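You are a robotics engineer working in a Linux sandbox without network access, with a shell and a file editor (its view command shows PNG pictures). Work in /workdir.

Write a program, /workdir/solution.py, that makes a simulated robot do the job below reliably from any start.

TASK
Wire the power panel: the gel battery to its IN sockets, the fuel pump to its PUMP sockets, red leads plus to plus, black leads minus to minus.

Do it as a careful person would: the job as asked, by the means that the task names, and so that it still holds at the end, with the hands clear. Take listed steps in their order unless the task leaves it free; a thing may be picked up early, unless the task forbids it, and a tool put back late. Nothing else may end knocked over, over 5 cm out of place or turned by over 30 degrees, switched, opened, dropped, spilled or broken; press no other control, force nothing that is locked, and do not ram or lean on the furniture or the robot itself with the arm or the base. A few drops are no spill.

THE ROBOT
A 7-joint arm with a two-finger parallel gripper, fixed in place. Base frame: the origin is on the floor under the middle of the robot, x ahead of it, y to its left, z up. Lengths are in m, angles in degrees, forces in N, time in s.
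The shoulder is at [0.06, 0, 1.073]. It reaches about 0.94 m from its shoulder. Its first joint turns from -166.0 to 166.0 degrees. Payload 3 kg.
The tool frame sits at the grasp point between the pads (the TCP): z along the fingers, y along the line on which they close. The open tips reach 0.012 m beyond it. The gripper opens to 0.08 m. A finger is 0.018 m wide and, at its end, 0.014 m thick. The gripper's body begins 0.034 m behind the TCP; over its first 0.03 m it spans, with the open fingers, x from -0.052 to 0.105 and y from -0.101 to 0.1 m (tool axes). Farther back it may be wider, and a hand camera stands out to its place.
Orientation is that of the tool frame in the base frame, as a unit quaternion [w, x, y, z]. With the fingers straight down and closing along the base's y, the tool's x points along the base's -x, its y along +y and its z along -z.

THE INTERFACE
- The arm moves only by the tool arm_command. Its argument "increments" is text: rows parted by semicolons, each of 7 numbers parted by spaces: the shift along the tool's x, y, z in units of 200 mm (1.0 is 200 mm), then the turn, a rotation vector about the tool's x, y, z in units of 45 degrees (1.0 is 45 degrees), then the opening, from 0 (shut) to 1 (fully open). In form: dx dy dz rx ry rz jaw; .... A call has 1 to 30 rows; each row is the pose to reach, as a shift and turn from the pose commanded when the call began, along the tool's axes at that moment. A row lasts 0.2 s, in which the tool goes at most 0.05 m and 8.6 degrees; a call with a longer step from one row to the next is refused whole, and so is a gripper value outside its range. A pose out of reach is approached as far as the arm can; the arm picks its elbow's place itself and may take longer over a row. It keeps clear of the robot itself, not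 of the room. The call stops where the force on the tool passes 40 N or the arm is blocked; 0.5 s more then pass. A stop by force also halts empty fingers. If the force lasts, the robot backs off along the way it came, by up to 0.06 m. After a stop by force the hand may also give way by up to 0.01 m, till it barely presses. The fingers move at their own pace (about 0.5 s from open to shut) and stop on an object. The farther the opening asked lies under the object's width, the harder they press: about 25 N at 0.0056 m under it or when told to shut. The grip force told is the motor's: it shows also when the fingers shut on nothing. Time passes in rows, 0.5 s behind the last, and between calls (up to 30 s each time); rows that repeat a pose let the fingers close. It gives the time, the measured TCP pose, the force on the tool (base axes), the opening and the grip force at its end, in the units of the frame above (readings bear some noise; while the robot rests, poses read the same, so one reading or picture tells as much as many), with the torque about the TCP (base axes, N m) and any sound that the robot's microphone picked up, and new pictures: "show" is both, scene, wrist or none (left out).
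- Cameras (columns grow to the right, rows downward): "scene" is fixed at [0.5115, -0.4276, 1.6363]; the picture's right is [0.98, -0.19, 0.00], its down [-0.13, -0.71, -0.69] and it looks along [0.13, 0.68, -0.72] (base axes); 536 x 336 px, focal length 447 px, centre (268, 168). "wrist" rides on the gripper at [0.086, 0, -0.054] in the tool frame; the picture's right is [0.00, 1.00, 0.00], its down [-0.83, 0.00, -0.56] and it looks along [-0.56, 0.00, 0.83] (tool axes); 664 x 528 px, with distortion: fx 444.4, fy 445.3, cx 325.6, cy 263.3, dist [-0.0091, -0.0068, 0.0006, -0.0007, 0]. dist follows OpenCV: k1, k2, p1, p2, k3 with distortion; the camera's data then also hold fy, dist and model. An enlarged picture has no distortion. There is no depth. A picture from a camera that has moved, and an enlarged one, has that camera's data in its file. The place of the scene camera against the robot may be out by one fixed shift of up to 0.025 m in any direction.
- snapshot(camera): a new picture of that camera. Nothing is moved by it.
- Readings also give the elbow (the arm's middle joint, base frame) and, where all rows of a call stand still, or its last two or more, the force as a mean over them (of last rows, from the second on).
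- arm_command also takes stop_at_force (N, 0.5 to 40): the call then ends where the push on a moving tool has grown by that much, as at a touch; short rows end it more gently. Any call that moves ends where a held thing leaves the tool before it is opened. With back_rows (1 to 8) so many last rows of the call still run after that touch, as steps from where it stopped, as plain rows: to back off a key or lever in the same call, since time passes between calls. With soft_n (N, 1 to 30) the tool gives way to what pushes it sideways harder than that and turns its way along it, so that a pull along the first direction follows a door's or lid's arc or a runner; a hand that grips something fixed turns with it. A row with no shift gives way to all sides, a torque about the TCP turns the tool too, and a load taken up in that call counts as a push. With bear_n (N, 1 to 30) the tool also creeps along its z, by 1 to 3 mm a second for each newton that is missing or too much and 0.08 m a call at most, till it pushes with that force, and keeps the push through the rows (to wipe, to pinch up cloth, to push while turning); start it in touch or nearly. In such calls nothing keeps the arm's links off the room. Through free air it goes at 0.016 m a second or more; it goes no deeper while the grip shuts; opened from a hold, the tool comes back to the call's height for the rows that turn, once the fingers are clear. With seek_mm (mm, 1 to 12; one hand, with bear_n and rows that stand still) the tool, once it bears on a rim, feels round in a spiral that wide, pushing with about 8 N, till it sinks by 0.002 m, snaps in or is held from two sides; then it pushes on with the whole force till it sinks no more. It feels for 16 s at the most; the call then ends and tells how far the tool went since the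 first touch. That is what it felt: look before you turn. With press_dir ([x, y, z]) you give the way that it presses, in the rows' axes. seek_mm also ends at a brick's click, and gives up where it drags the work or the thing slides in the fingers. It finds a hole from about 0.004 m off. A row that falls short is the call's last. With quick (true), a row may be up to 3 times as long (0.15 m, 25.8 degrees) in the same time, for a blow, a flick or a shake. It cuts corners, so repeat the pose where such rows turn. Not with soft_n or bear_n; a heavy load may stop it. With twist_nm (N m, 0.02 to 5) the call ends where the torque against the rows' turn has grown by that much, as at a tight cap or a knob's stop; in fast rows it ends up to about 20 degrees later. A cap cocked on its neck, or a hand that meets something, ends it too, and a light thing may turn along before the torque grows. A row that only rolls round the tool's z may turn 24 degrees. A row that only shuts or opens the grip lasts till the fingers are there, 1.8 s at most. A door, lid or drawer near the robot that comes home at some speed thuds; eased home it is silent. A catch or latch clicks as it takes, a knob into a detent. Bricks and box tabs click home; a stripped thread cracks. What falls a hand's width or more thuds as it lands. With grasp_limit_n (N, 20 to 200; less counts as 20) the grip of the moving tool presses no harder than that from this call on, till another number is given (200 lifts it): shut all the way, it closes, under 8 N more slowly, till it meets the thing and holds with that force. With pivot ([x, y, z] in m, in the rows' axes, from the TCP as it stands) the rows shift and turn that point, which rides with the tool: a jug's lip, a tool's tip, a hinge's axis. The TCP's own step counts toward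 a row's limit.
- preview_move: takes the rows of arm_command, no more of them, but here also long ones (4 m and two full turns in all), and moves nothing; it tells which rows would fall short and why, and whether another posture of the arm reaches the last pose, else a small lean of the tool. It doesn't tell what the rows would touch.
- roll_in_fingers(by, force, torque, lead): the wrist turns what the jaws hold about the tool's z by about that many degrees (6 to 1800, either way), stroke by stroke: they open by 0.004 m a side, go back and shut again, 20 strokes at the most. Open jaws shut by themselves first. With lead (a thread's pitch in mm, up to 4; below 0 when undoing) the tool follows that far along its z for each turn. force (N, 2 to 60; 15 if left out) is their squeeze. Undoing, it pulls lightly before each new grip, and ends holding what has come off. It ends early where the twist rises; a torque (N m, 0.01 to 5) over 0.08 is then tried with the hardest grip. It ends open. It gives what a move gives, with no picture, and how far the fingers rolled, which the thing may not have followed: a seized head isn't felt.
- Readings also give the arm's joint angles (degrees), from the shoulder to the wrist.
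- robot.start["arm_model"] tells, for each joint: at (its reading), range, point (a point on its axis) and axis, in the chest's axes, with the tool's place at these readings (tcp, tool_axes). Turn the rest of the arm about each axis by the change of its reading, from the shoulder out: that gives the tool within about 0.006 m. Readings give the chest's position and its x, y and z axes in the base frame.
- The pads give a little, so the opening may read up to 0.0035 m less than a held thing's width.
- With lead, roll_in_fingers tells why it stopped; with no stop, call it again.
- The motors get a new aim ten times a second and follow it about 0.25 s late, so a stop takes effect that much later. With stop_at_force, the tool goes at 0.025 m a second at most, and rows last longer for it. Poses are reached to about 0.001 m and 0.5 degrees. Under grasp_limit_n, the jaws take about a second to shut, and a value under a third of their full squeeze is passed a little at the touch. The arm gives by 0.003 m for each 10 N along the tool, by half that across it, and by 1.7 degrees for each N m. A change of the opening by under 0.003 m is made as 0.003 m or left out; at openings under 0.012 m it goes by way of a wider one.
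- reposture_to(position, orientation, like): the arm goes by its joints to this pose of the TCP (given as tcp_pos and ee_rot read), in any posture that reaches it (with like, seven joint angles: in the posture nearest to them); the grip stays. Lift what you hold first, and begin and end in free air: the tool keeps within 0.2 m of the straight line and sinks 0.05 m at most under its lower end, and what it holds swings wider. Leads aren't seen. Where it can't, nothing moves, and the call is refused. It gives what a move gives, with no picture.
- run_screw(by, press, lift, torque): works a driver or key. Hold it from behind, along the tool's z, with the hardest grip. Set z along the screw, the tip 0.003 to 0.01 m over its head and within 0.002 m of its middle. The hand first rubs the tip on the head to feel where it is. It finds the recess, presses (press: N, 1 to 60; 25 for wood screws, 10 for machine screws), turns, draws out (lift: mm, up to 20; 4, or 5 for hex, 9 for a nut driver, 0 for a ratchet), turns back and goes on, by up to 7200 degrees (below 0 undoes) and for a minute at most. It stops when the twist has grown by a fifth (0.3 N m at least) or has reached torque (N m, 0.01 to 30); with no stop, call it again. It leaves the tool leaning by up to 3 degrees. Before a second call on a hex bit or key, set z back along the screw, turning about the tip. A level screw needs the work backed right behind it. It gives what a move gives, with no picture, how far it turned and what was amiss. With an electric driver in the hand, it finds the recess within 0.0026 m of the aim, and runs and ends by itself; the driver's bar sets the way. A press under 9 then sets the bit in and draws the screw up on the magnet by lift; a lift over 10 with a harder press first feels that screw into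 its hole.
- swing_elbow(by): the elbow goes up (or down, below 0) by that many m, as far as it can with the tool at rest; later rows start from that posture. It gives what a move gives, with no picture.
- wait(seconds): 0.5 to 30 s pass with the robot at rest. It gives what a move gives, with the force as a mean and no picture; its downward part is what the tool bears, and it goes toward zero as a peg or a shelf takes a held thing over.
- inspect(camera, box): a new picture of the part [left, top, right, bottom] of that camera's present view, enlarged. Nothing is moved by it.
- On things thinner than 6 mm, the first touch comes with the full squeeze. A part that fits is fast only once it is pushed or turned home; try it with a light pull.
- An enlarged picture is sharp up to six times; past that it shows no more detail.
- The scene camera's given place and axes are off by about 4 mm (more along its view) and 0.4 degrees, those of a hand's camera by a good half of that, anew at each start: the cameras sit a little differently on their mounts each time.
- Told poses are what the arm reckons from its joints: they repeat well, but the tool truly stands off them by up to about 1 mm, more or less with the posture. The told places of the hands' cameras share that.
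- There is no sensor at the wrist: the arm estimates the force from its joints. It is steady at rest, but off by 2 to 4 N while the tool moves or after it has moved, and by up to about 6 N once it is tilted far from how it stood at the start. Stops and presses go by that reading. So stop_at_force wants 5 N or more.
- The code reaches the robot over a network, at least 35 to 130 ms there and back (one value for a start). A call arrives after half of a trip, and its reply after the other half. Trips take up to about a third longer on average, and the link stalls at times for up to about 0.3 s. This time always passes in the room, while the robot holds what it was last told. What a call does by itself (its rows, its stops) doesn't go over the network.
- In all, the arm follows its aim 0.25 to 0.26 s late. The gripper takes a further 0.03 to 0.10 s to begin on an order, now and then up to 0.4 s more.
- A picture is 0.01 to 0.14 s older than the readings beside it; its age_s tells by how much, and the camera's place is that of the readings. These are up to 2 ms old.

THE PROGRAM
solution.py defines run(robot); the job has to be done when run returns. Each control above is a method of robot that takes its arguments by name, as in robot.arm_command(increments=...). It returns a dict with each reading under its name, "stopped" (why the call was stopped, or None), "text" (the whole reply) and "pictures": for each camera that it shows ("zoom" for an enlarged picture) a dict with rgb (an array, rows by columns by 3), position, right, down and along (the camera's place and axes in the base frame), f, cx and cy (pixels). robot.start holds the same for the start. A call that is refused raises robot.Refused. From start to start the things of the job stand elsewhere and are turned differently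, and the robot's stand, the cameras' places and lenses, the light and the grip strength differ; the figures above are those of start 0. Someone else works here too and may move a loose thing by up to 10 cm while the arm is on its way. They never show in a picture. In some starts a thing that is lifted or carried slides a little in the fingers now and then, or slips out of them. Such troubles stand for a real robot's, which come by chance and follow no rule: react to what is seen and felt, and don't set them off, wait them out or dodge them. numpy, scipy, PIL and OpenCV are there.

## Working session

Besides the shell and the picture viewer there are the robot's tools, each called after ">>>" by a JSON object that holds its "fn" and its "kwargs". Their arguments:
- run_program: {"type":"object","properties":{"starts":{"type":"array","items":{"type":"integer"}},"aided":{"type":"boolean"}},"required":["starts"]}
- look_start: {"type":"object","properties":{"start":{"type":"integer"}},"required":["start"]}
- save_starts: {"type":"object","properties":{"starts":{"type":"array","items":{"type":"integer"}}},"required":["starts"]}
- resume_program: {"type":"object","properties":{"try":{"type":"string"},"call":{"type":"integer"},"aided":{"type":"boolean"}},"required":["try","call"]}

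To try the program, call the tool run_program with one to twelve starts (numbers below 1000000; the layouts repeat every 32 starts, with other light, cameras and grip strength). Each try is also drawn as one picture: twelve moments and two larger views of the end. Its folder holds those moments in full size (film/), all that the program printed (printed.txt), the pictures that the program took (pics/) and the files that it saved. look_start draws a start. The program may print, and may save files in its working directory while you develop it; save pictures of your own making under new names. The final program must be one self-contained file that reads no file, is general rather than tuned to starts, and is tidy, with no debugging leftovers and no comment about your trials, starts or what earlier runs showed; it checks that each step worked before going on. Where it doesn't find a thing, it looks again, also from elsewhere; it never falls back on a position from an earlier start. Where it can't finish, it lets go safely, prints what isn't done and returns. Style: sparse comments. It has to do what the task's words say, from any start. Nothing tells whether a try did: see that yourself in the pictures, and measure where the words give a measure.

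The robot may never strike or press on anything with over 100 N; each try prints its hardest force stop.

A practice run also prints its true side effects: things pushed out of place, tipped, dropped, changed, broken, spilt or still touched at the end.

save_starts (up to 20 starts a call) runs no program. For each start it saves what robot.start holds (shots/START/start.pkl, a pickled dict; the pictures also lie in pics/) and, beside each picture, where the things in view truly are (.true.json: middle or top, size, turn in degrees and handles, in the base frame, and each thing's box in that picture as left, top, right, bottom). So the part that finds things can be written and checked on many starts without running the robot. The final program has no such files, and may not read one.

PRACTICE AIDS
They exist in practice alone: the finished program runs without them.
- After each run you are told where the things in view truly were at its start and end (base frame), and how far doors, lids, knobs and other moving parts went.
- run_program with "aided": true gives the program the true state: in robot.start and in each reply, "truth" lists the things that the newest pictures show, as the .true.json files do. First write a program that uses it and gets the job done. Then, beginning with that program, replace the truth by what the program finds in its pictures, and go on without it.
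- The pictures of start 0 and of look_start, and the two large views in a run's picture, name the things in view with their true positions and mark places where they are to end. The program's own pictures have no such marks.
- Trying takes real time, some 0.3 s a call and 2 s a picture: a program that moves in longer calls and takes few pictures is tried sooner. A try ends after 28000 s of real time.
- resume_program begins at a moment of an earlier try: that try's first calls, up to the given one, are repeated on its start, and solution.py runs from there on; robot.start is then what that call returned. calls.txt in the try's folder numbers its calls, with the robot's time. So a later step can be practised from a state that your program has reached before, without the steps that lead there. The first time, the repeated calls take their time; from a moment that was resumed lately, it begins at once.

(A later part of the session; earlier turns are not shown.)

```bash
cd /workdir && cat src/e_plug.py src/f_lead.py
```

```text
# A plug's pose is (x, y, yaw, height). Its own y runs from the cord to the pin's tip.
PLUG_HALF_WIDTH, PLUG_ROUNDING = 0.006, 0.0017
PLUG_REAR, PLUG_FRONT, PLUG_TIP, PLUG_TAIL = -0.021, 0.005, 0.021, -0.031
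SEATED_Y = -0.006


def wrap(angle):
    return (angle + np.pi) % (2 * np.pi) - np.pi


def plug_points(poses, points):
    x, y, yaw, height = np.moveaxis(np.asarray(poses, float)[..., None], -2, 0)
    across, along, up = np.moveaxis(np.asarray(points, float), -1, 0)
    cos, sin = np.cos(yaw), np.sin(yaw)
    return np.stack([x + cos * across - sin * along, y + sin * across + cos * along, height + up], -1)


def plug_axis(poses, along):
    return plug_points(poses, grid([0], along, [0]))


def poses_around(pose, step):
    steps = np.arange(-3, 4) * step
    return pose + grid(steps, steps, 50 * steps, [0])


def apart(pose, other):
    """Least distance between the axes of two plug bodies."""
    along = np.linspace(PLUG_REAR, PLUG_FRONT, 7)
    return np.linalg.norm(plug_axis(pose, along)[:, None] - plug_axis(other, along), axis=-1).min()


class BenchPicture:
    """Finds plugs and cords in a picture of the bench."""

    def __init__(self, view):
        self.view = view
        self.log = blur(np.log(view.rgb + 8), 0.6)
        r, g, b = np.moveaxis(blur(view.rgb, 0.7), -1, 0)
        red = (r - g - np.maximum(g - b, 0)) / (r + 25)
        shade = self.off_bench(self.log.mean(-1))
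        tint = self.off_bench(blur(self.log[..., 2] - self.log[..., 1], 1.3))
        black = np.maximum(ramp(-shade, 0.08, 0.35), ramp(-tint, 0.01, 0.04) * (1 - ramp(shade, 0.35, 0.5)))
        self.maps = {"red": ramp(red * (r / 255 + 0.1), 0.06, 0.13), "black": black * (1 - ramp(red, 0.06, 0.13))}
        self.red = blur(self.maps["red"], 1.3)
        self.dark = blur(self.log[..., 0], 0.9)
        self.found = {}

    @staticmethod
    def off_bench(image):
        return image - cv2.resize(ndimage.median_filter(blur(image, 2)[::8, ::8], 13), image.shape[::-1])

    def edge_score(self, poses, reach, pin):
        """How well all parts of a plug's outline show at each pose."""
        sight = plug_points(poses, [[0, -0.008, 0]])[:, 0] - self.view.eye
        across = np.cos(poses[:, 2]) * sight[:, 0] + np.sin(poses[:, 2]) * sight[:, 1]
        normal = np.stack([-sight[:, 2], 0 * across, across], -1)[:, None] / np.hypot(across, sight[:, 2])[:, None, None]
        corner = (PLUG_HALF_WIDTH - PLUG_ROUNDING) * np.sign(normal) + PLUG_ROUNDING * normal
        steps = np.linspace(0, 1, 5)[:, None]
        along = np.array([0.0, 1.0, 0.0])
        parts = []
        for side in (-1, 1):
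            parts += [((-0.018 + 0.02 * steps) * along + side * corner, normal),
                      ((0.012 + 0.007 * steps) * along + side * 0.002 * normal, normal),
                      ((-0.0255 - 0.005 * steps) * along + side * (0.0038 - 0.001 * steps) * normal, normal)]
        for y in (PLUG_FRONT - 0.0005, PLUG_REAR + 0.0005):
            parts.append(((steps - 0.5) * [0.008, 0, 0] + [0, y, 0.0055] + 0 * normal, along + 0 * normal))
        points = np.concatenate([p for p, _ in parts], 1)
        offsets = reach * np.concatenate([n + 0 * p for p, n in parts], 1)
        step = (self.view.sample(plug_points(poses, points + offsets), self.log)
                - self.view.sample(plug_points(poses, points - offsets), self.log))
        step = np.sqrt((step ** 2).mean(-1))
        strength = (step / (step + 0.2)).reshape(len(poses), len(parts), -1).mean(-1)
        return np.exp(np.average(np.log(strength + 0.02), 1, [2, pin, 1, 2, pin, 1, 2 * pin, 2]))

    def colour_score(self, poses, colour, pin):
        """How well the body and cone have the colour, and how much the pin shines."""
        def values(xs, ys, z, image):
            return self.view.sample(plug_points(poses, grid(xs, ys, [z])), image).reshape(len(poses), len(xs), -1)

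        body = values([-0.0035, 0, 0.0035], [-0.017, -0.008, 0.001], 0.006, self.maps[colour]).mean((1, 2))
        cone = values([0], [-0.026, -0.029, -0.032], 0.001, self.maps[colour]).mean((1, 2))
        left, *middle, right = values([-0.004, -0.0008, 0, 0.0008, 0.004], np.linspace(0.01, 0.018, 4), 0.001,
                                      self.log[..., 1].copy()).swapaxes(0, 1)
        shine = ramp(np.max(middle, 0) - np.maximum(left, right), 0.05, 0.35).mean(-1)
        filled = body ** 2 if colour == "red" else np.sqrt(np.minimum(2 * body, 1))
        return filled * np.sqrt(np.minimum(1.5 * cone, 1)) * (0.4 + 0.6 * shine if pin else 1)

    def fit(self, poses, colour, pin=True):
        """Score and pose of the best plug among or next to the poses; `pin` tells whether its pin should show."""
        scores = self.edge_score(poses, 0.0013, pin) * self.colour_score(poses, colour, pin)
        pose = poses[scores.argmax()]
        if scores.max() > 0.15:
            for step, reach in ((0.0006, 0.0008), (0.00025, 0.0006)):
                poses = poses_around(pose, step)
                pose = poses[self.edge_score(poses, reach, pin).argmax()]
        return float((self.edge_score(pose[None], 0.0011, pin) * self.colour_score(pose[None], colour, pin))[0]), pose

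    def plug_in(self, x, colour):
        """Score and pose of a plug that sticks in the socket at x."""
        poses = grid(x + np.arange(-1, 2) * 0.001, SEATED_Y + np.arange(-14, 3) * 0.001, [-0.04, 0, 0.04], [SOCKET_HEIGHT])
        score, pose = self.fit(poses, colour, False)
        top = plug_points(pose, grid([0], np.linspace(-0.018, 0.003, 22), [PLUG_HALF_WIDTH]))
        mottle = np.abs(np.diff(self.view.sample(top, self.log) @ [[1, 1], [0, 0], [0, -1]], axis=0)).sum()
        return score * self.view.sees(top).all() * (1 - ramp(mottle, 1.8, 2.4)), pose

    def cord_score(self, points, normal, colour):
        """How well a cord of the colour shows at the points, running across `normal`."""
        if colour == "red":
            return self.view.sample(points, self.red)
        beside = [np.maximum(*(self.view.sample(points + side * reach * normal, self.dark) for reach in (0.0038, 0.007)))
                  for side in (-1, 1)]
        depth = np.maximum(np.minimum(*beside) - self.view.sample(points, self.dark) - 0.02, 0)
        return np.minimum(1.3 * depth / (depth + 0.1), 1) * self.view.sees(points)

    def cord_map(self, colour):
        if colour == "red":
            return self.red
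        return ramp(cv2.morphologyEx(self.dark, cv2.MORPH_BLACKHAT, np.ones((13, 13))), 0.05, 0.25)

    def unbroken(self, stretch, colour):
        """How surely a cord runs on through a crossing; a black one tells nothing."""
        if colour != "red":
            return 0.7
        across = np.cross(stretch[-1] - stretch[0], UP)
        lines = stretch + np.linspace(-0.002, 0.002, 5)[:, None, None] * across / (np.linalg.norm(across) + 1e-9)
        red = (self.view.sample(lines) @ [1, -0.5, -0.5]).max(0)
        return red.min() / max(np.percentile(red, 70), 1)

    def blobs(self, colour):
        """Poses where a patch of the colour has about a plug body's shape."""
        xs, ys = np.arange(-0.5, 0.5, 0.0015), np.arange(-0.26, 0.08, 0.0015)
        points = grid(xs, ys, [PLUG_HALF_WIDTH]).reshape(len(xs), len(ys), 3)
        free = (points[..., 1] < -0.008) | (np.abs(points[..., 0]) > 0.33)
        flat = (self.view.sample(points, self.maps[colour]) * self.view.sees(points) * free).astype(np.float32)
        dx, dy = np.mgrid[-15:16, -15:16] * 0.0015
        yaws, responses = np.radians(np.arange(0, 180, 15)), []
        for yaw in yaws:
            across, along = np.abs(dx * np.cos(yaw) + dy * np.sin(yaw)), np.abs(dy * np.cos(yaw) - dx * np.sin(yaw))
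            inside, beside = (across < 0.0065) & (along < 0.014), (across > 0.011) & (across < 0.016) & (along < 0.014)
            responses.append(cv2.filter2D(flat, -1, inside / inside.sum() - 0.5 * beside / beside.sum()))
        best = np.max(responses, 0)
        i, j = np.nonzero((best == ndimage.maximum_filter(best, 11)) & (best > 0.35))
        order = np.argsort(-best[i, j])[:24]
        return np.c_[xs[i], ys[j], yaws[np.argmax(responses, 0)[i, j]]][order]

    def plugs(self, colour):
        """Scores and poses of the loose plugs of one colour."""
        if colour in self.found:
            return self.found[colour]
        tries = grid(np.arange(-4, 5) * 0.0015, np.arange(-7, 8) * 0.002, np.radians([-18, -9, 0, 9, 18]))
        found = []
        for x, y, yaw in self.blobs(colour):
            poses = []
            for heading in (yaw, yaw + np.pi):
                body = [x, y] + tries[:, :2] @ turn_z(heading)[:2, :2].T
                yaws = wrap(heading + tries[:, 2])
                poses.append(np.c_[body + 0.008 * np.c_[-np.sin(yaws), np.cos(yaws)], yaws, np.full(len(yaws), PLUG_HALF_WIDTH)])
            found.append(self.fit(np.concatenate(poses), colour))
        kept = self.found[colour] = []
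        for score, pose in sorted(found, key=lambda item: -item[0]):
            whole = self.view.sees(plug_axis(pose, [PLUG_TIP, PLUG_TAIL]), 4).all()
            corners = plug_points(pose, grid([-0.004, 0.004], [PLUG_REAR, PLUG_FRONT], [0]))
            on_board = np.any((corners[:, 1] > -0.008) & (np.abs(corners[:, 0]) < 0.32))
            if score > 0.2 and whole and not on_board and all(apart(pose, other) > 0.0115 for _, other in kept):
                kept.append((score, pose))
        return kept


CORD_LENGTH, CORD_WAVE = 0.264, -0.67


def is_in(plugs):
    return plugs[..., 3] == SOCKET_HEIGHT


def socket_of(plug):
    return np.abs(SOCKET_X - plug[0]).argmin()


def cord_shapes(ends, count=32):
    """For each (left, right) pair of plugs, the cord that is bent least from its wavy U at rest."""
    tails = plug_axis(ends, [PLUG_TAIL])[:, :, 0]
    s, orders = (np.arange(count) + 0.5) / count, np.arange(1, 7)
    modes = np.sin(np.pi * np.outer(orders, s)) / orders[:, None]
    rest = ends[:, :1, 2] - np.pi / 2 + (np.pi + ends[:, 1:, 2] - ends[:, :1, 2]) * s + CORD_WAVE * np.sin(4 * np.pi * s)
    bend = np.zeros((len(ends), len(orders)))
    for _ in range(14):
        heading = rest + bend @ modes
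        steps = np.stack([np.cos(heading), np.sin(heading)], 1) * CORD_LENGTH / count
        miss = tails[:, 1, :2] - tails[:, 0, :2] - steps.sum(-1)
        slope = np.stack([-steps[:, 1], steps[:, 0]], 1) @ modes.T
        pull = np.linalg.solve(slope @ slope.swapaxes(1, 2) + 1e-7 * np.eye(2), miss[..., None] + slope @ bend[..., None])
        bend += np.clip((slope.swapaxes(1, 2) @ pull)[..., 0] - bend, -0.5, 0.5)
    s = np.linspace(0, 1, count + 1)
    flat = np.pad(steps.cumsum(-1), ((0, 0), (0, 0), (1, 0))) + tails[:, 0, :2, None] + miss[..., None] * s
    return np.concatenate([flat.swapaxes(1, 2), cord_heights(ends, s)[..., None]], -1)


def cord_heights(ends, s):
    """Height along cords: they stand out stiffly from a plug that is in its socket, and else lie on the bench."""
    lifts = [is_in(ends[..., end, None, :]) * np.interp(run, [0, 0.25, 0.62, 0.76], [0.045, 0.034, 0.021, 0])
             for end, run in enumerate((s, 1 - s))]
    return 0.003 + np.hypot(*lifts)


def resample(curve, count):
    run = np.r_[0, np.linalg.norm(np.diff(curve, axis=0), axis=1).cumsum()]
    return np.stack([np.interp(np.linspace(0, run[-1], count), run, values) for values in curve.T], -1), run[-1]


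def cheapest_way(picture, colour, ends):
    """A first guess at a cord of any shape: the way from plug to plug that keeps best to cord-like pixels."""
    cost = 1.03 - picture.cord_map(colour)[::2, ::2]
    index = np.arange(cost.size).reshape(cost.shape)
    steps = [(0, 1), (1, 0), (1, 1), (1, -1)]
    source = np.tile(index[1:-1, 1:-1].ravel(), len(steps))
    target = np.concatenate([np.roll(index, np.negative(step), (0, 1))[1:-1, 1:-1].ravel() for step in steps])
    weight = (cost.flat[source] + cost.flat[target]) * np.repeat(np.hypot(*np.transpose(steps)), len(source) // len(steps))
    pixels = np.clip(picture.view.pixels(plug_axis(ends, [PLUG_TAIL])[:, 0]) / 2, 1, np.array(cost.shape[::-1]) - 2)
    first, last = index[tuple(np.round(pixels).astype(int).T[::-1])]
    _, previous = dijkstra(sparse.csr_matrix((weight, (source, target)), (cost.size,) * 2), False, last, True)
    way = [first]
    while previous[way[-1]] >= 0:
        way.append(previous[way[-1]])
    way = resample(2.0 * np.transpose(np.unravel_index(way, cost.shape)[::-1]), 49)[0]
    way[1:-1] = ndimage.gaussian_filter1d(way, 1.0, axis=0, mode="nearest")[1:-1]
    return picture.view.on_plane(way, 2, cord_heights(ends, np.linspace(0, 1, len(way))))


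def trace_cord(picture, colour, cord):
    """How well a cord near the guessed one shows in the picture, and its course."""
    for cell, reach, stiffness in ((0.0012, 34, 1.0), (0.0007, 14, 1.0), (0.0004, 10, 2.0)):
        normal = np.cross(np.gradient(cord, axis=0), UP)
        normal /= np.linalg.norm(normal, axis=1, keepdims=True) + 1e-9
        offsets = np.arange(-reach, reach + 1) * cell
        points = cord[:, None] + offsets[:, None] * normal[:, None]
        gain = picture.cord_score(points, normal[:, None], colour)
        swerve = stiffness * ((offsets[:, None] - offsets) / 0.0055) ** 2
        total, links = -swerve[reach] * 100, []
        for row in gain[1:]:
            links.append((total - swerve).argmax(1))
            total = (total - swerve).max(1) + row
        way = [reach]
        for link in links[::-1]:
            way.append(link[way[-1]])
        rows = np.arange(len(cord))
        cord, shown = points[rows, way[::-1]], gain[rows, way[::-1]]
        cord[1:-1] = ndimage.gaussian_filter1d(cord, 0.7, axis=0, mode="nearest")[1:-1]
        cord, length = resample(cord, len(cord))
    return float(shown.mean() - 4 * max(abs(length - CORD_LENGTH) - 0.012, 0)), cord


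class Lead:
    """A lead as seen: its plugs from left to right, and the cord between them."""

    def __init__(self, colour, plugs, pictures):
        self.colour = colour
        self.plugs = np.array(sorted(plugs, key=lambda plug: socket_of(plug) % 2 - 0.5 if is_in(plug) else plug[0]))
        self.seated = is_in(self.plugs)
        guess = cord_shapes(self.plugs[None], 48)[0]
        self.picture = max(pictures, key=lambda picture: picture.view.sees(guess, 10).mean()
                           - np.linalg.norm(picture.view.eye[:2] - guess[:, :2].mean(0)))
        self.score, self.cord = trace_cord(self.picture, colour, guess)
        if self.score < 0.8:
            score, cord = trace_cord(self.picture, colour, cheapest_way(self.picture, colour, self.plugs))
            if score - 0.1 > self.score:
                self.score, self.cord = score - 0.1, cord

    def unbroken(self, point):
        line = resample(self.strand()[1:-1], 600)[0]
        return self.picture.unbroken(line[np.linalg.norm(line - point, axis=1) < 0.008], self.colour)

    def strand(self):
        """The lead from pin to pin, drawn on from each plug along the way to the boxes."""
        fronts = plug_axis(self.plugs, [PLUG_FRONT])[:, 0]
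        return np.vstack([fronts[0] + [0, 1, 0], fronts[0], self.cord, fronts[1], fronts[1] + [0, 1, 0]])


def find_leads(pictures, colour, seated):
    """The two leads of a colour, the left one first, or None. `seated`: scores and poses of plugs in sockets."""
    plugs = list(seated)
    sighted = [(score - 0.3 * np.linalg.norm(picture.view.eye[:2] - pose[:2]), pose)
               for picture in pictures for score, pose in picture.plugs(colour)]
    for score, pose in sorted(sighted, key=lambda item: -item[0]):
        if len(plugs) < 7 + len(seated) // 2 and all(apart(pose, plug) > 0.0115 for _, plug in plugs[len(seated):]):
            plugs.append((score, pose))
    leads = {}
    for i, j in itertools.combinations(range(len(plugs)), 2):
        tails = plug_axis([plugs[i][1], plugs[j][1]], [PLUG_TAIL])[:, 0]
        if np.linalg.norm(tails[0] - tails[1]) < CORD_LENGTH + 0.005:
            lead = Lead(colour, [plugs[i][1], plugs[j][1]], pictures)
            if lead.score > 0.4:
                leads[i, j] = lead
    choices = [(leads[a].score + leads[b].score + sum(plugs[k][0] for k in a + b), a, b)
               for a, b in itertools.combinations(leads, 2) if len(set(a + b)) == 4]
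    if not choices:
        return None
    return sorted((leads[pair] for pair in max(choices)[1:]),
                  key=lambda lead: lead.plugs[:, 0].mean() + 10 * lead.plugs[lead.seated, 0].sum())


def crossings(first, second):
    """Where two leads cross: whether the first is on top, the crossing's sense, and its steps from the nearest plug."""
    a, b = first.strand(), second.strand()
    da, db, offset = np.diff(a, axis=0)[:, None], np.diff(b, axis=0)[None], b[None, :-1] - a[:-1, None]
    turn = np.cross(da, db)[..., 2] + 1e-15
    ta, tb = np.cross(offset, db)[..., 2] / turn, np.cross(offset, da)[..., 2] / turn
    for m, n in np.argwhere((ta >= 0) & (ta < 1) & (tb >= 0) & (tb < 1)):
        on_a, on_b = a[m] + ta[m, n] * da[m, 0], b[n] + tb[m, n] * db[0, n]
        steps_a, steps_b = min(m, len(a) - 2 - m), min(n, len(b) - 2 - n)
        if 0 in (steps_a, steps_b):
            on_top = steps_a == 0
        elif abs(on_a[2] - on_b[2]) > 0.012:
            on_top = on_a[2] > on_b[2]
        else:
            on_top = first.unbroken(on_a) > second.unbroken(on_b)
        yield on_top, np.sign(turn[m, n]), steps_a + steps_b


def overpasses(leads):
    """For each two leads: the signed count of the first's passes over the second, and 1 or -1 as it lies on or under it."""
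    passes, layers = np.zeros((2, len(leads), len(leads)), int)
    for i, j in itertools.combinations(range(len(leads)), 2):
        for on_top, sense, _ in sorted(crossings(leads[i], leads[j]), key=lambda crossing: -crossing[2]):
            top, bottom = (i, j) if on_top else (j, i)
            passes[top, bottom] += sense if on_top else -sense
            layers[top, bottom], layers[bottom, top] = 1, -1
    return passes, layers
```

```bash
cd /workdir && cat src/c_fix.py src/d_ring.py; cat dev.py; cat lg.sh lg2.sh t_plan.py
```

```text
def find_fixture(view):
    """Rough frame of the row of boxes, from the yellow pump and the blue panel beside it."""
    rgb = blur(view.rgb, 0.8)
    red, green, blue = np.moveaxis(rgb, -1, 0)
    top = rgb.max(-1) + 20
    yellow = ramp((green - blue) / top, 0.3, 0.45) * ramp(green / (red + 1), 0.62, 0.72)
    navy = ramp((blue - red) / top, 0.15, 0.35)
    plain = 1 - ramp(np.ptp(rgb, axis=-1) / top, 0.15, 0.3)
    wood = ramp((red - blue) / top, 0.15, 0.3)
    maps = [blur(m, 1.0) for m in (yellow, navy, plain, wood)]
    heights = [0.02, 0.05, 0.08]
    parts = [
        (0, grid(np.linspace(0.198, 0.293, 6), [0], heights), 2.0),
        (1, grid(np.linspace(-0.116, 0.151, 12), [0], heights), 2.0),
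        (2, grid(np.linspace(-0.11, 0.145, 10), [0.012, 0.045], [0.097]), 1.0),
        (2, grid(np.linspace(0.205, 0.285, 4), [0.012, 0.035], [0.097]), 0.5),
        (2, grid(np.linspace(-0.295, -0.16, 6), [0], heights), 0.5),
        (2, grid(np.linspace(-0.12, 0.3, 12), [-0.022], [0]), 1.0),
        (3, grid(np.linspace(-0.31, 0.31, 14), [-0.005], [0.006]), 0.5),
    ]

    def best_of(poses):
        cos, sin = np.cos(poses[:, 2:]), np.sin(poses[:, 2:])
        total = np.zeros(len(poses))
        for index, points, weight in parts:
            x, y, z = points.T
            world = np.stack([poses[:, :1] + cos * x - sin * y, poses[:, 1:2] + sin * x + cos * y,
                              np.tile(BENCH_HEIGHT + z, (len(poses), 1))], -1)
            total += weight * (view.sample(world, maps[index]) * view.sees(world)).mean(1)
        facing = (poses[:, 1] - view.eye[1]) * cos[:, 0] - (poses[:, 0] - view.eye[0]) * sin[:, 0] > 0
        total *= facing / sum(weight for *_, weight in parts)
        return total.max(), poses[total.argmax()]

    count, _, stats, centres = cv2.connectedComponentsWithStats((yellow > 0.5).astype(np.uint8))
    found = []
    for k in sorted(range(1, count), key=lambda k: -stats[k, cv2.CC_STAT_AREA])[:4]:
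        pump = view.on_plane(centres[k], 2, BENCH_HEIGHT + 0.055)
        if np.hypot(*pump[:2]) > 1.3:
            continue
        dx, dy, yaw = grid(np.arange(0.215, 0.28, 0.01), np.arange(-0.02, 0.041, 0.01), np.radians(np.arange(0, 360, 2))).T
        poses = np.c_[pump[0] - np.cos(yaw) * dx + np.sin(yaw) * dy, pump[1] - np.sin(yaw) * dx - np.cos(yaw) * dy, yaw]
        steps = np.arange(-4, 5)
        found.append(best_of(best_of(poses)[1] + grid(steps * 0.003, steps * 0.003, steps * 0.008)))
    score, pose = max(found, key=lambda item: item[0], default=(0, None))
    return (Frame([pose[0], pose[1], BENCH_HEIGHT], turn_z(pose[2])), score) if score > 0.7 else (None, score)


def peak(scores):
    """Place of the highest score, to a fraction of a cell."""
    index = np.array(np.unravel_index(scores.argmax(), scores.shape))
    place = index.astype(float)
    for axis, step in enumerate(np.eye(scores.ndim, dtype=int)):
        if 0 < index[axis] < scores.shape[axis] - 1:
            before, middle, after = (scores[tuple(index + k * step)] for k in (-1, 0, 1))
            place[axis] += 0.5 * (before - after) / min(before - 2 * middle + after, -1e-9)
    return place


def find_ring(view, image, guess, reach, bands, cell):
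    """Middle of the pattern of (inner radius, outer radius, value) bands near `guess` on the front face."""
    half = round(1.25 * bands[-1][1] / cell)
    span = half + round(reach / cell)
    radius = np.hypot(*np.ogrid[-half:half + 1, -half:half + 1]) * cell
    template = sum(value * ((radius >= inner) & (radius < outer)) for inner, outer, value in bands)
    steps = np.arange(-span, span + 1) * cell
    patch = view.sample(guess + grid(steps, [0], steps).reshape(len(steps), len(steps), 3), image)
    scores = cv2.matchTemplate(patch, blur(template.astype(np.float32), 1.5), cv2.TM_CCOEFF_NORMED)
    dx, dz = (peak(scores) - (span - half)) * cell
    centre = guess + [dx, 0, dz]
    return centre if scores.max() > 0.68 and view.sees(centre, 25) else None


def refine_fixture(frame, views):
    """Fixture frame fitted to the red rings, or None if too few of them show."""
    seen = []
    for view in views:
        red = redness(view.rgb)
        for x in PLUS_X.values():
            ring = np.array([x, 0, SOCKET_HEIGHT])
            centre = find_ring(view, red, ring, 0.035, [(0.0045, 0.009, 1)], 0.0003) if view.sees(ring) else None
            if centre is not None:
                seen.append((view, ring, view.pixels(centre)))
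    if len({ring[0] for _, ring, _ in seen}) < 4:
        return None

    def errors(q):
        return np.concatenate([view.pixels(q[:3] + turn_z(q[3]) @ ring) - pixel for view, ring, pixel in seen])

    fit = least_squares(errors, np.zeros(4), loss="soft_l1", x_scale=0.01)
    return Frame(frame.world(fit.x[:3]), frame.axes @ turn_z(fit.x[3])) if np.median(np.abs(fit.fun)) < 2 else None


def find_hole(view, guess):
    return find_ring(view, view.rgb.mean(-1), guess, 0.004, [(0, 0.0023, -0.8), (0.0025, 0.0032, 1)], 0.0001)


def camera_shift(views, gap):
    """Error of the hand camera's told place, from the edges between the white fingers and their pads.

    The views are given in the tool frame.
    """
    slope = sum(cv2.Sobel(blur(np.log(view.rgb.mean(-1) + 20), 1.0), cv2.CV_32F, 1, 0) for view in views)
    edge = np.r_[grid([0.009], [gap / 2 + 0.0094], np.linspace(-0.004, 0.007, 16)),
                 grid(np.linspace(-0.003, 0.007, 16), [gap / 2 + 0.008], [-0.0062])]
    points, side = np.r_[edge, edge * [1, -1, 1]], np.repeat([1, -1], len(edge))
    view = views[0]

    def contrast(shifts, image):
        return (view.sample(points - (shifts @ view.axes)[..., None, :], image) * side).mean(-1)

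    across, along = np.arange(-14, 15) * 0.0005, np.arange(-28, 29) * 0.0005
    shifts = grid(across, across, along)
    best = shifts[contrast(shifts, blur(slope, 1.5)).argmax()]
    for step in (0.0002, 0.00004):
        shifts = best + grid(*[np.arange(-6, 7) * step] * 3)
        best = shifts[contrast(shifts, slope).argmax()]
    return best

import pickle,glob,re,time
from lib import *
from PIL import Image
np.set_printoptions(precision=3,suppress=True,linewidth=200)
def datas(pat='007'):
    for f in sorted(glob.glob(f'runs/{pat}_start*/data.pkl'),key=lambda f:int(re.findall(r'start(\d+)',f)[0])):
        yield int(re.findall(r'start(\d+)',f)[0]),pickle.load(open(f,'rb'))
def u8(a): return np.ascontiguousarray(np.clip(a,0,255).astype(np.uint8))
def lab(im,t):
    im=u8(im); cv2.putText(im,str(t),(3,16),0,0.55,(0,255,0),1); return im
def sheet(ims,cols,name='v/a.png'):
    ims=[u8(i if i.ndim==3 else np.dstack([i]*3)) for i in ims]
    h=max(i.shape[0] for i in ims); w=max(i.shape[1] for i in ims)
    ims=[np.pad(i,((0,h-i.shape[0]),(0,w-i.shape[1]),(0,0))) for i in ims]
    while len(ims)%cols: ims.append(ims[0]*0)
    Image.fromarray(np.vstack([np.hstack(ims[i:i+cols]) for i in range(0,len(ims),cols)])).save(name)
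def toolframe(rep): return Frame(rep['tcp_pos'],Rotation.from_quat(np.roll(rep['ee_rot'],-1)).as_matrix())
def fyaw(fr): return np.arctan2(fr.axes[1,0],fr.axes[0,0])
def prep(D):
    sh=D['shots']; S=camera_shift([View(sh[f's{i}']['pic'],toolframe(sh[f's{i}']['reply'])) for i in range(3)],0.08)
    fr=Frame(D['frame'][0],turn_z(D['frame'][1])); fr=refine_fixture(fr,[View(sh[f's{i}']['pic'],fr,S) for i in range(3)])
    return S,fr
def truth_plugs(D,fr):
    T={}
    for s in D['shots'].values():
        for t in s['truth']:
            if 'plug' in t['name']: T[tuple(t['centre'])]=t
    P=[]
    for t in T.values():
        c=fr.local(t['centre']); yaw=(np.radians(t['yaw'])-fyaw(fr)+np.pi)%(2*np.pi)-np.pi
        P.append((t['name'].split()[0],np.array([c[0],c[1],yaw])))
    return sorted(P,key=lambda p:p[1][0])
def prep(D):
    sh=D['shots']; ns=[n for n in sh if n[0]=='s']; S=camera_shift([View(sh[n]['pic'],toolframe(sh[n]['reply'])) for n in ns],0.08)
    fr=Frame(D['frame'][0],turn_z(D['frame'][1])); fr=refine_fixture(fr,[View(sh[n]['pic'],fr,S) for n in ns])
    return S,fr
def top(v,x0,x1,y0,y1,cell,z=0.003,image=None):
    xs,ys=np.arange(x0,x1,cell),np.arange(y1,y0,-cell)
    return np.swapaxes(v.sample(grid(xs,ys,[z]).reshape(len(xs),len(ys),3),image),0,1)
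def draw(leads,pics,cell=0.001,x0=-0.42,x1=0.46):
    xs,ys=np.arange(x0,x1,cell),np.arange(0.03,-0.27,-cell); G=grid(xs,ys,[0.003]).reshape(len(xs),len(ys),3)
    k=np.argmin([abs(G[...,0]-p.view.eye[0]) for p in pics],0)
    im=u8(np.swapaxes(sum(p.view.sample(G)*(k==i)[...,None] for i,p in enumerate(pics)),0,1))
    px=lambda p:np.round(np.c_[(p[:,0]-x0)/cell,(0.03-p[:,1])/cell]).astype(np.int32)
    for i,l in enumerate(leads):
        c=[(255,255,0),(0,255,0),(255,0,255),(0,255,255)][i%4]
        cv2.polylines(im,[px(l.strand()[1:-1])],False,c,1)
    return im
def show_plan(plan): return ' '.join(f"{'rb'[p//2%2]}{p//2}{'LR'[p%2]}"+('!' if q[3]>0.01 else f"@{q[0]*100:.0f}") for p,q in plan)
def step(run,k):
    D=pickle.load(open(f'runs/{run}/step{k:02d}.pkl','rb')); D['fr']=Frame(*D['frame'])
    for p in D['pics']: p['view']=View(p['pic'],D['fr'],D['shift'])
    D['survey']=[p for p in D['pics'] if p['pos'][2]>0.24 and not p['tag']]
    return D
def tplugs(D,pics=None):
    T={}
    for p in pics or D['survey']:
        for t in p['truth'] or []:
            if 'plug' in t['name']:
                c=D['fr'].local(t['centre'])
                if all(np.linalg.norm(c-k)>0.004 for k in T): T[tuple(c)]=(t['name'].split()[0],np.array([c[0],c[1],wrap(np.radians(t['yaw'])-fyaw(D['fr'])),c[2]]),t['tilt'])
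    return sorted(T.values(),key=lambda t:t[1][0])
def annotated(D,i):
    p=D['survey'][i]; im=u8(p['pic']['rgb']).copy()
    for k,l in enumerate(D['leads'] or []):
        for q in np.round(p['view'].pixels(l['cord'][::2])).astype(int): cv2.circle(im,tuple(map(int,q)),1,[(255,255,0),(0,255,0),(0,0,255),(0,255,255)][k],-1)
    return im[::-1,::-1]
def three(run,k):
    D=step(run,k); o=np.argsort([p['pos'][0] for p in D['survey']])
    return [lab(annotated(D,i)[60:480],f'{run} {k}') for i in o]
def seated_of(D,colour): return [(0.8,np.array([D['sockets'][p,0],SEATED_Y,0,SOCKET_HEIGHT])) for p in np.flatnonzero(D['filled']) if COLOURS[p//2]==colour]
def leads_of(D):
    B=[BenchPicture(p['view']) for p in D['survey']]; r,b=[find_leads(B,c,seated_of(D,c)) for c in ('red','black')]
    L=[r[0],b[0],r[1],b[1]] if r and b else None
    D['leads']=L and [dict(cord=l.cord,plugs=l.plugs) for l in L]; return L
def tv(run,k,x0=-0.36,x1=0.36,cell=0.0008,y0=-0.22,ann=True):
    D=step(run,k); V=[p['view'] for p in D['survey'][:3]]
    xs,ys=np.arange(x0,x1,cell),np.arange(0.02,y0,-cell); G=grid(xs,ys,[0.003]).reshape(len(xs),len(ys),3)
    n=np.argmin([abs(G[...,0]-v.eye[0]) for v in V],0)
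    im=u8(1.3*np.swapaxes(sum(v.sample(G)*(n==i)[...,None] for i,v in enumerate(V)),0,1))
    for i,l in enumerate(D['leads'] or [] if ann else []):
        for q in l['cord'][::2]:
            v=min(V,key=lambda v:abs(q[0]-v.eye[0])); q=v.on_plane(v.pixels(q),2,0.003)
            cv2.circle(im,(int((q[0]-x0)/cell),int((0.02-q[1])/cell)),1,[(255,255,0),(0,255,0),(0,0,255),(0,255,255)][i],-1)
    return lab(im,f'{run[4:]} {k}')
def saved_leads(D):
    B=[BenchPicture(p['view']) for p in D['survey']]
    return [Lead(COLOURS[i],list(l['plugs']),B) for i,l in enumerate(D['leads'])]
def explain(P,pl):
    st,pa,la=P.start[None],P.passes[None],P.layers[None]; out=[]
    for p,q in pl:
        _,ns,npa,nl,c=P.moves(st,pa,la,p); k=[k for k in range(len(ns)) if np.allclose(P.places[p,ns[k,p]],q)][0]
        h=P.hindrance(st,p,q[3]>0.01)[0]; st,pa,la=ns[k:k+1],npa[k:k+1],nl[k:k+1]; out.append(f'{show_plan([(p,q)])}({c[k]:.1f} h{h:.1f})')
    return ' '.join(out)
#!/bin/bash
# lg.sh run from to : compact log
awk -v a=$2 -v b=$3 '/^STEP/{k=$2} k>=a && k<=b' runs/$1/log.txt | grep -v -e '^  down' -e KEYS -e '^sockets' | sed -E 's/ c[0-9]+ t[0-9]+//; s/ +/ /g; s/\[ /[/g; s/\. / /g; s/\.\]/]/g' | sed -E 's/^ plan (([^ ]+ ){1,4}).*/ plan \1/' | cut -c1-170
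#!/bin/bash
./lg.sh $1 $2 $3 | grep -e STEP -e plan -e STOP -e hover | sed -E 's/^ hover.* o[0-9.]+ /  g/; s/\[[-0-9. ]*\] $//; s/^ plan (([^ ]+ ?){1,3}).*/ \1/; s/^ STOP.*stopped in row [0-9]+: (.{24}).*/STOP \1/; s/ \[-?0 -?0\]//' | tr '\n' ' ' | sed 's/STEP /\n/g' | sed -E 's/ \([01]\.[0-9]+\)//g; s/ c[0-9]+//; s/in-[3-7]/in/g; s/ +/ /g' | tr -d "'" | cut -c1-220; echo
from dev import *
import sys
def go(n,L):
    t=time.time(); P=Planner(L,[[]]*8); t1=time.time(); pl=P.plan(); t2=time.time(); p,q=pl[0]; P.spare_spot(p); g=P.best_grip(p,q[3]>0.01)
    o,l=overpasses(L)
    print(n,f'{t1-t:.1f}+{t2-t1:.1f}s',len(pl),round(P.cost,1),'g',g,' '.join(f'{i}/{j}:{o[i,j]},{o[j,i]}' for i,j in np.argwhere(l>0)),'|',explain(P,pl))
for s,k in eval(sys.argv[1]):
    go((s,k),saved_leads(step(f'010_start{s}',k)))
```

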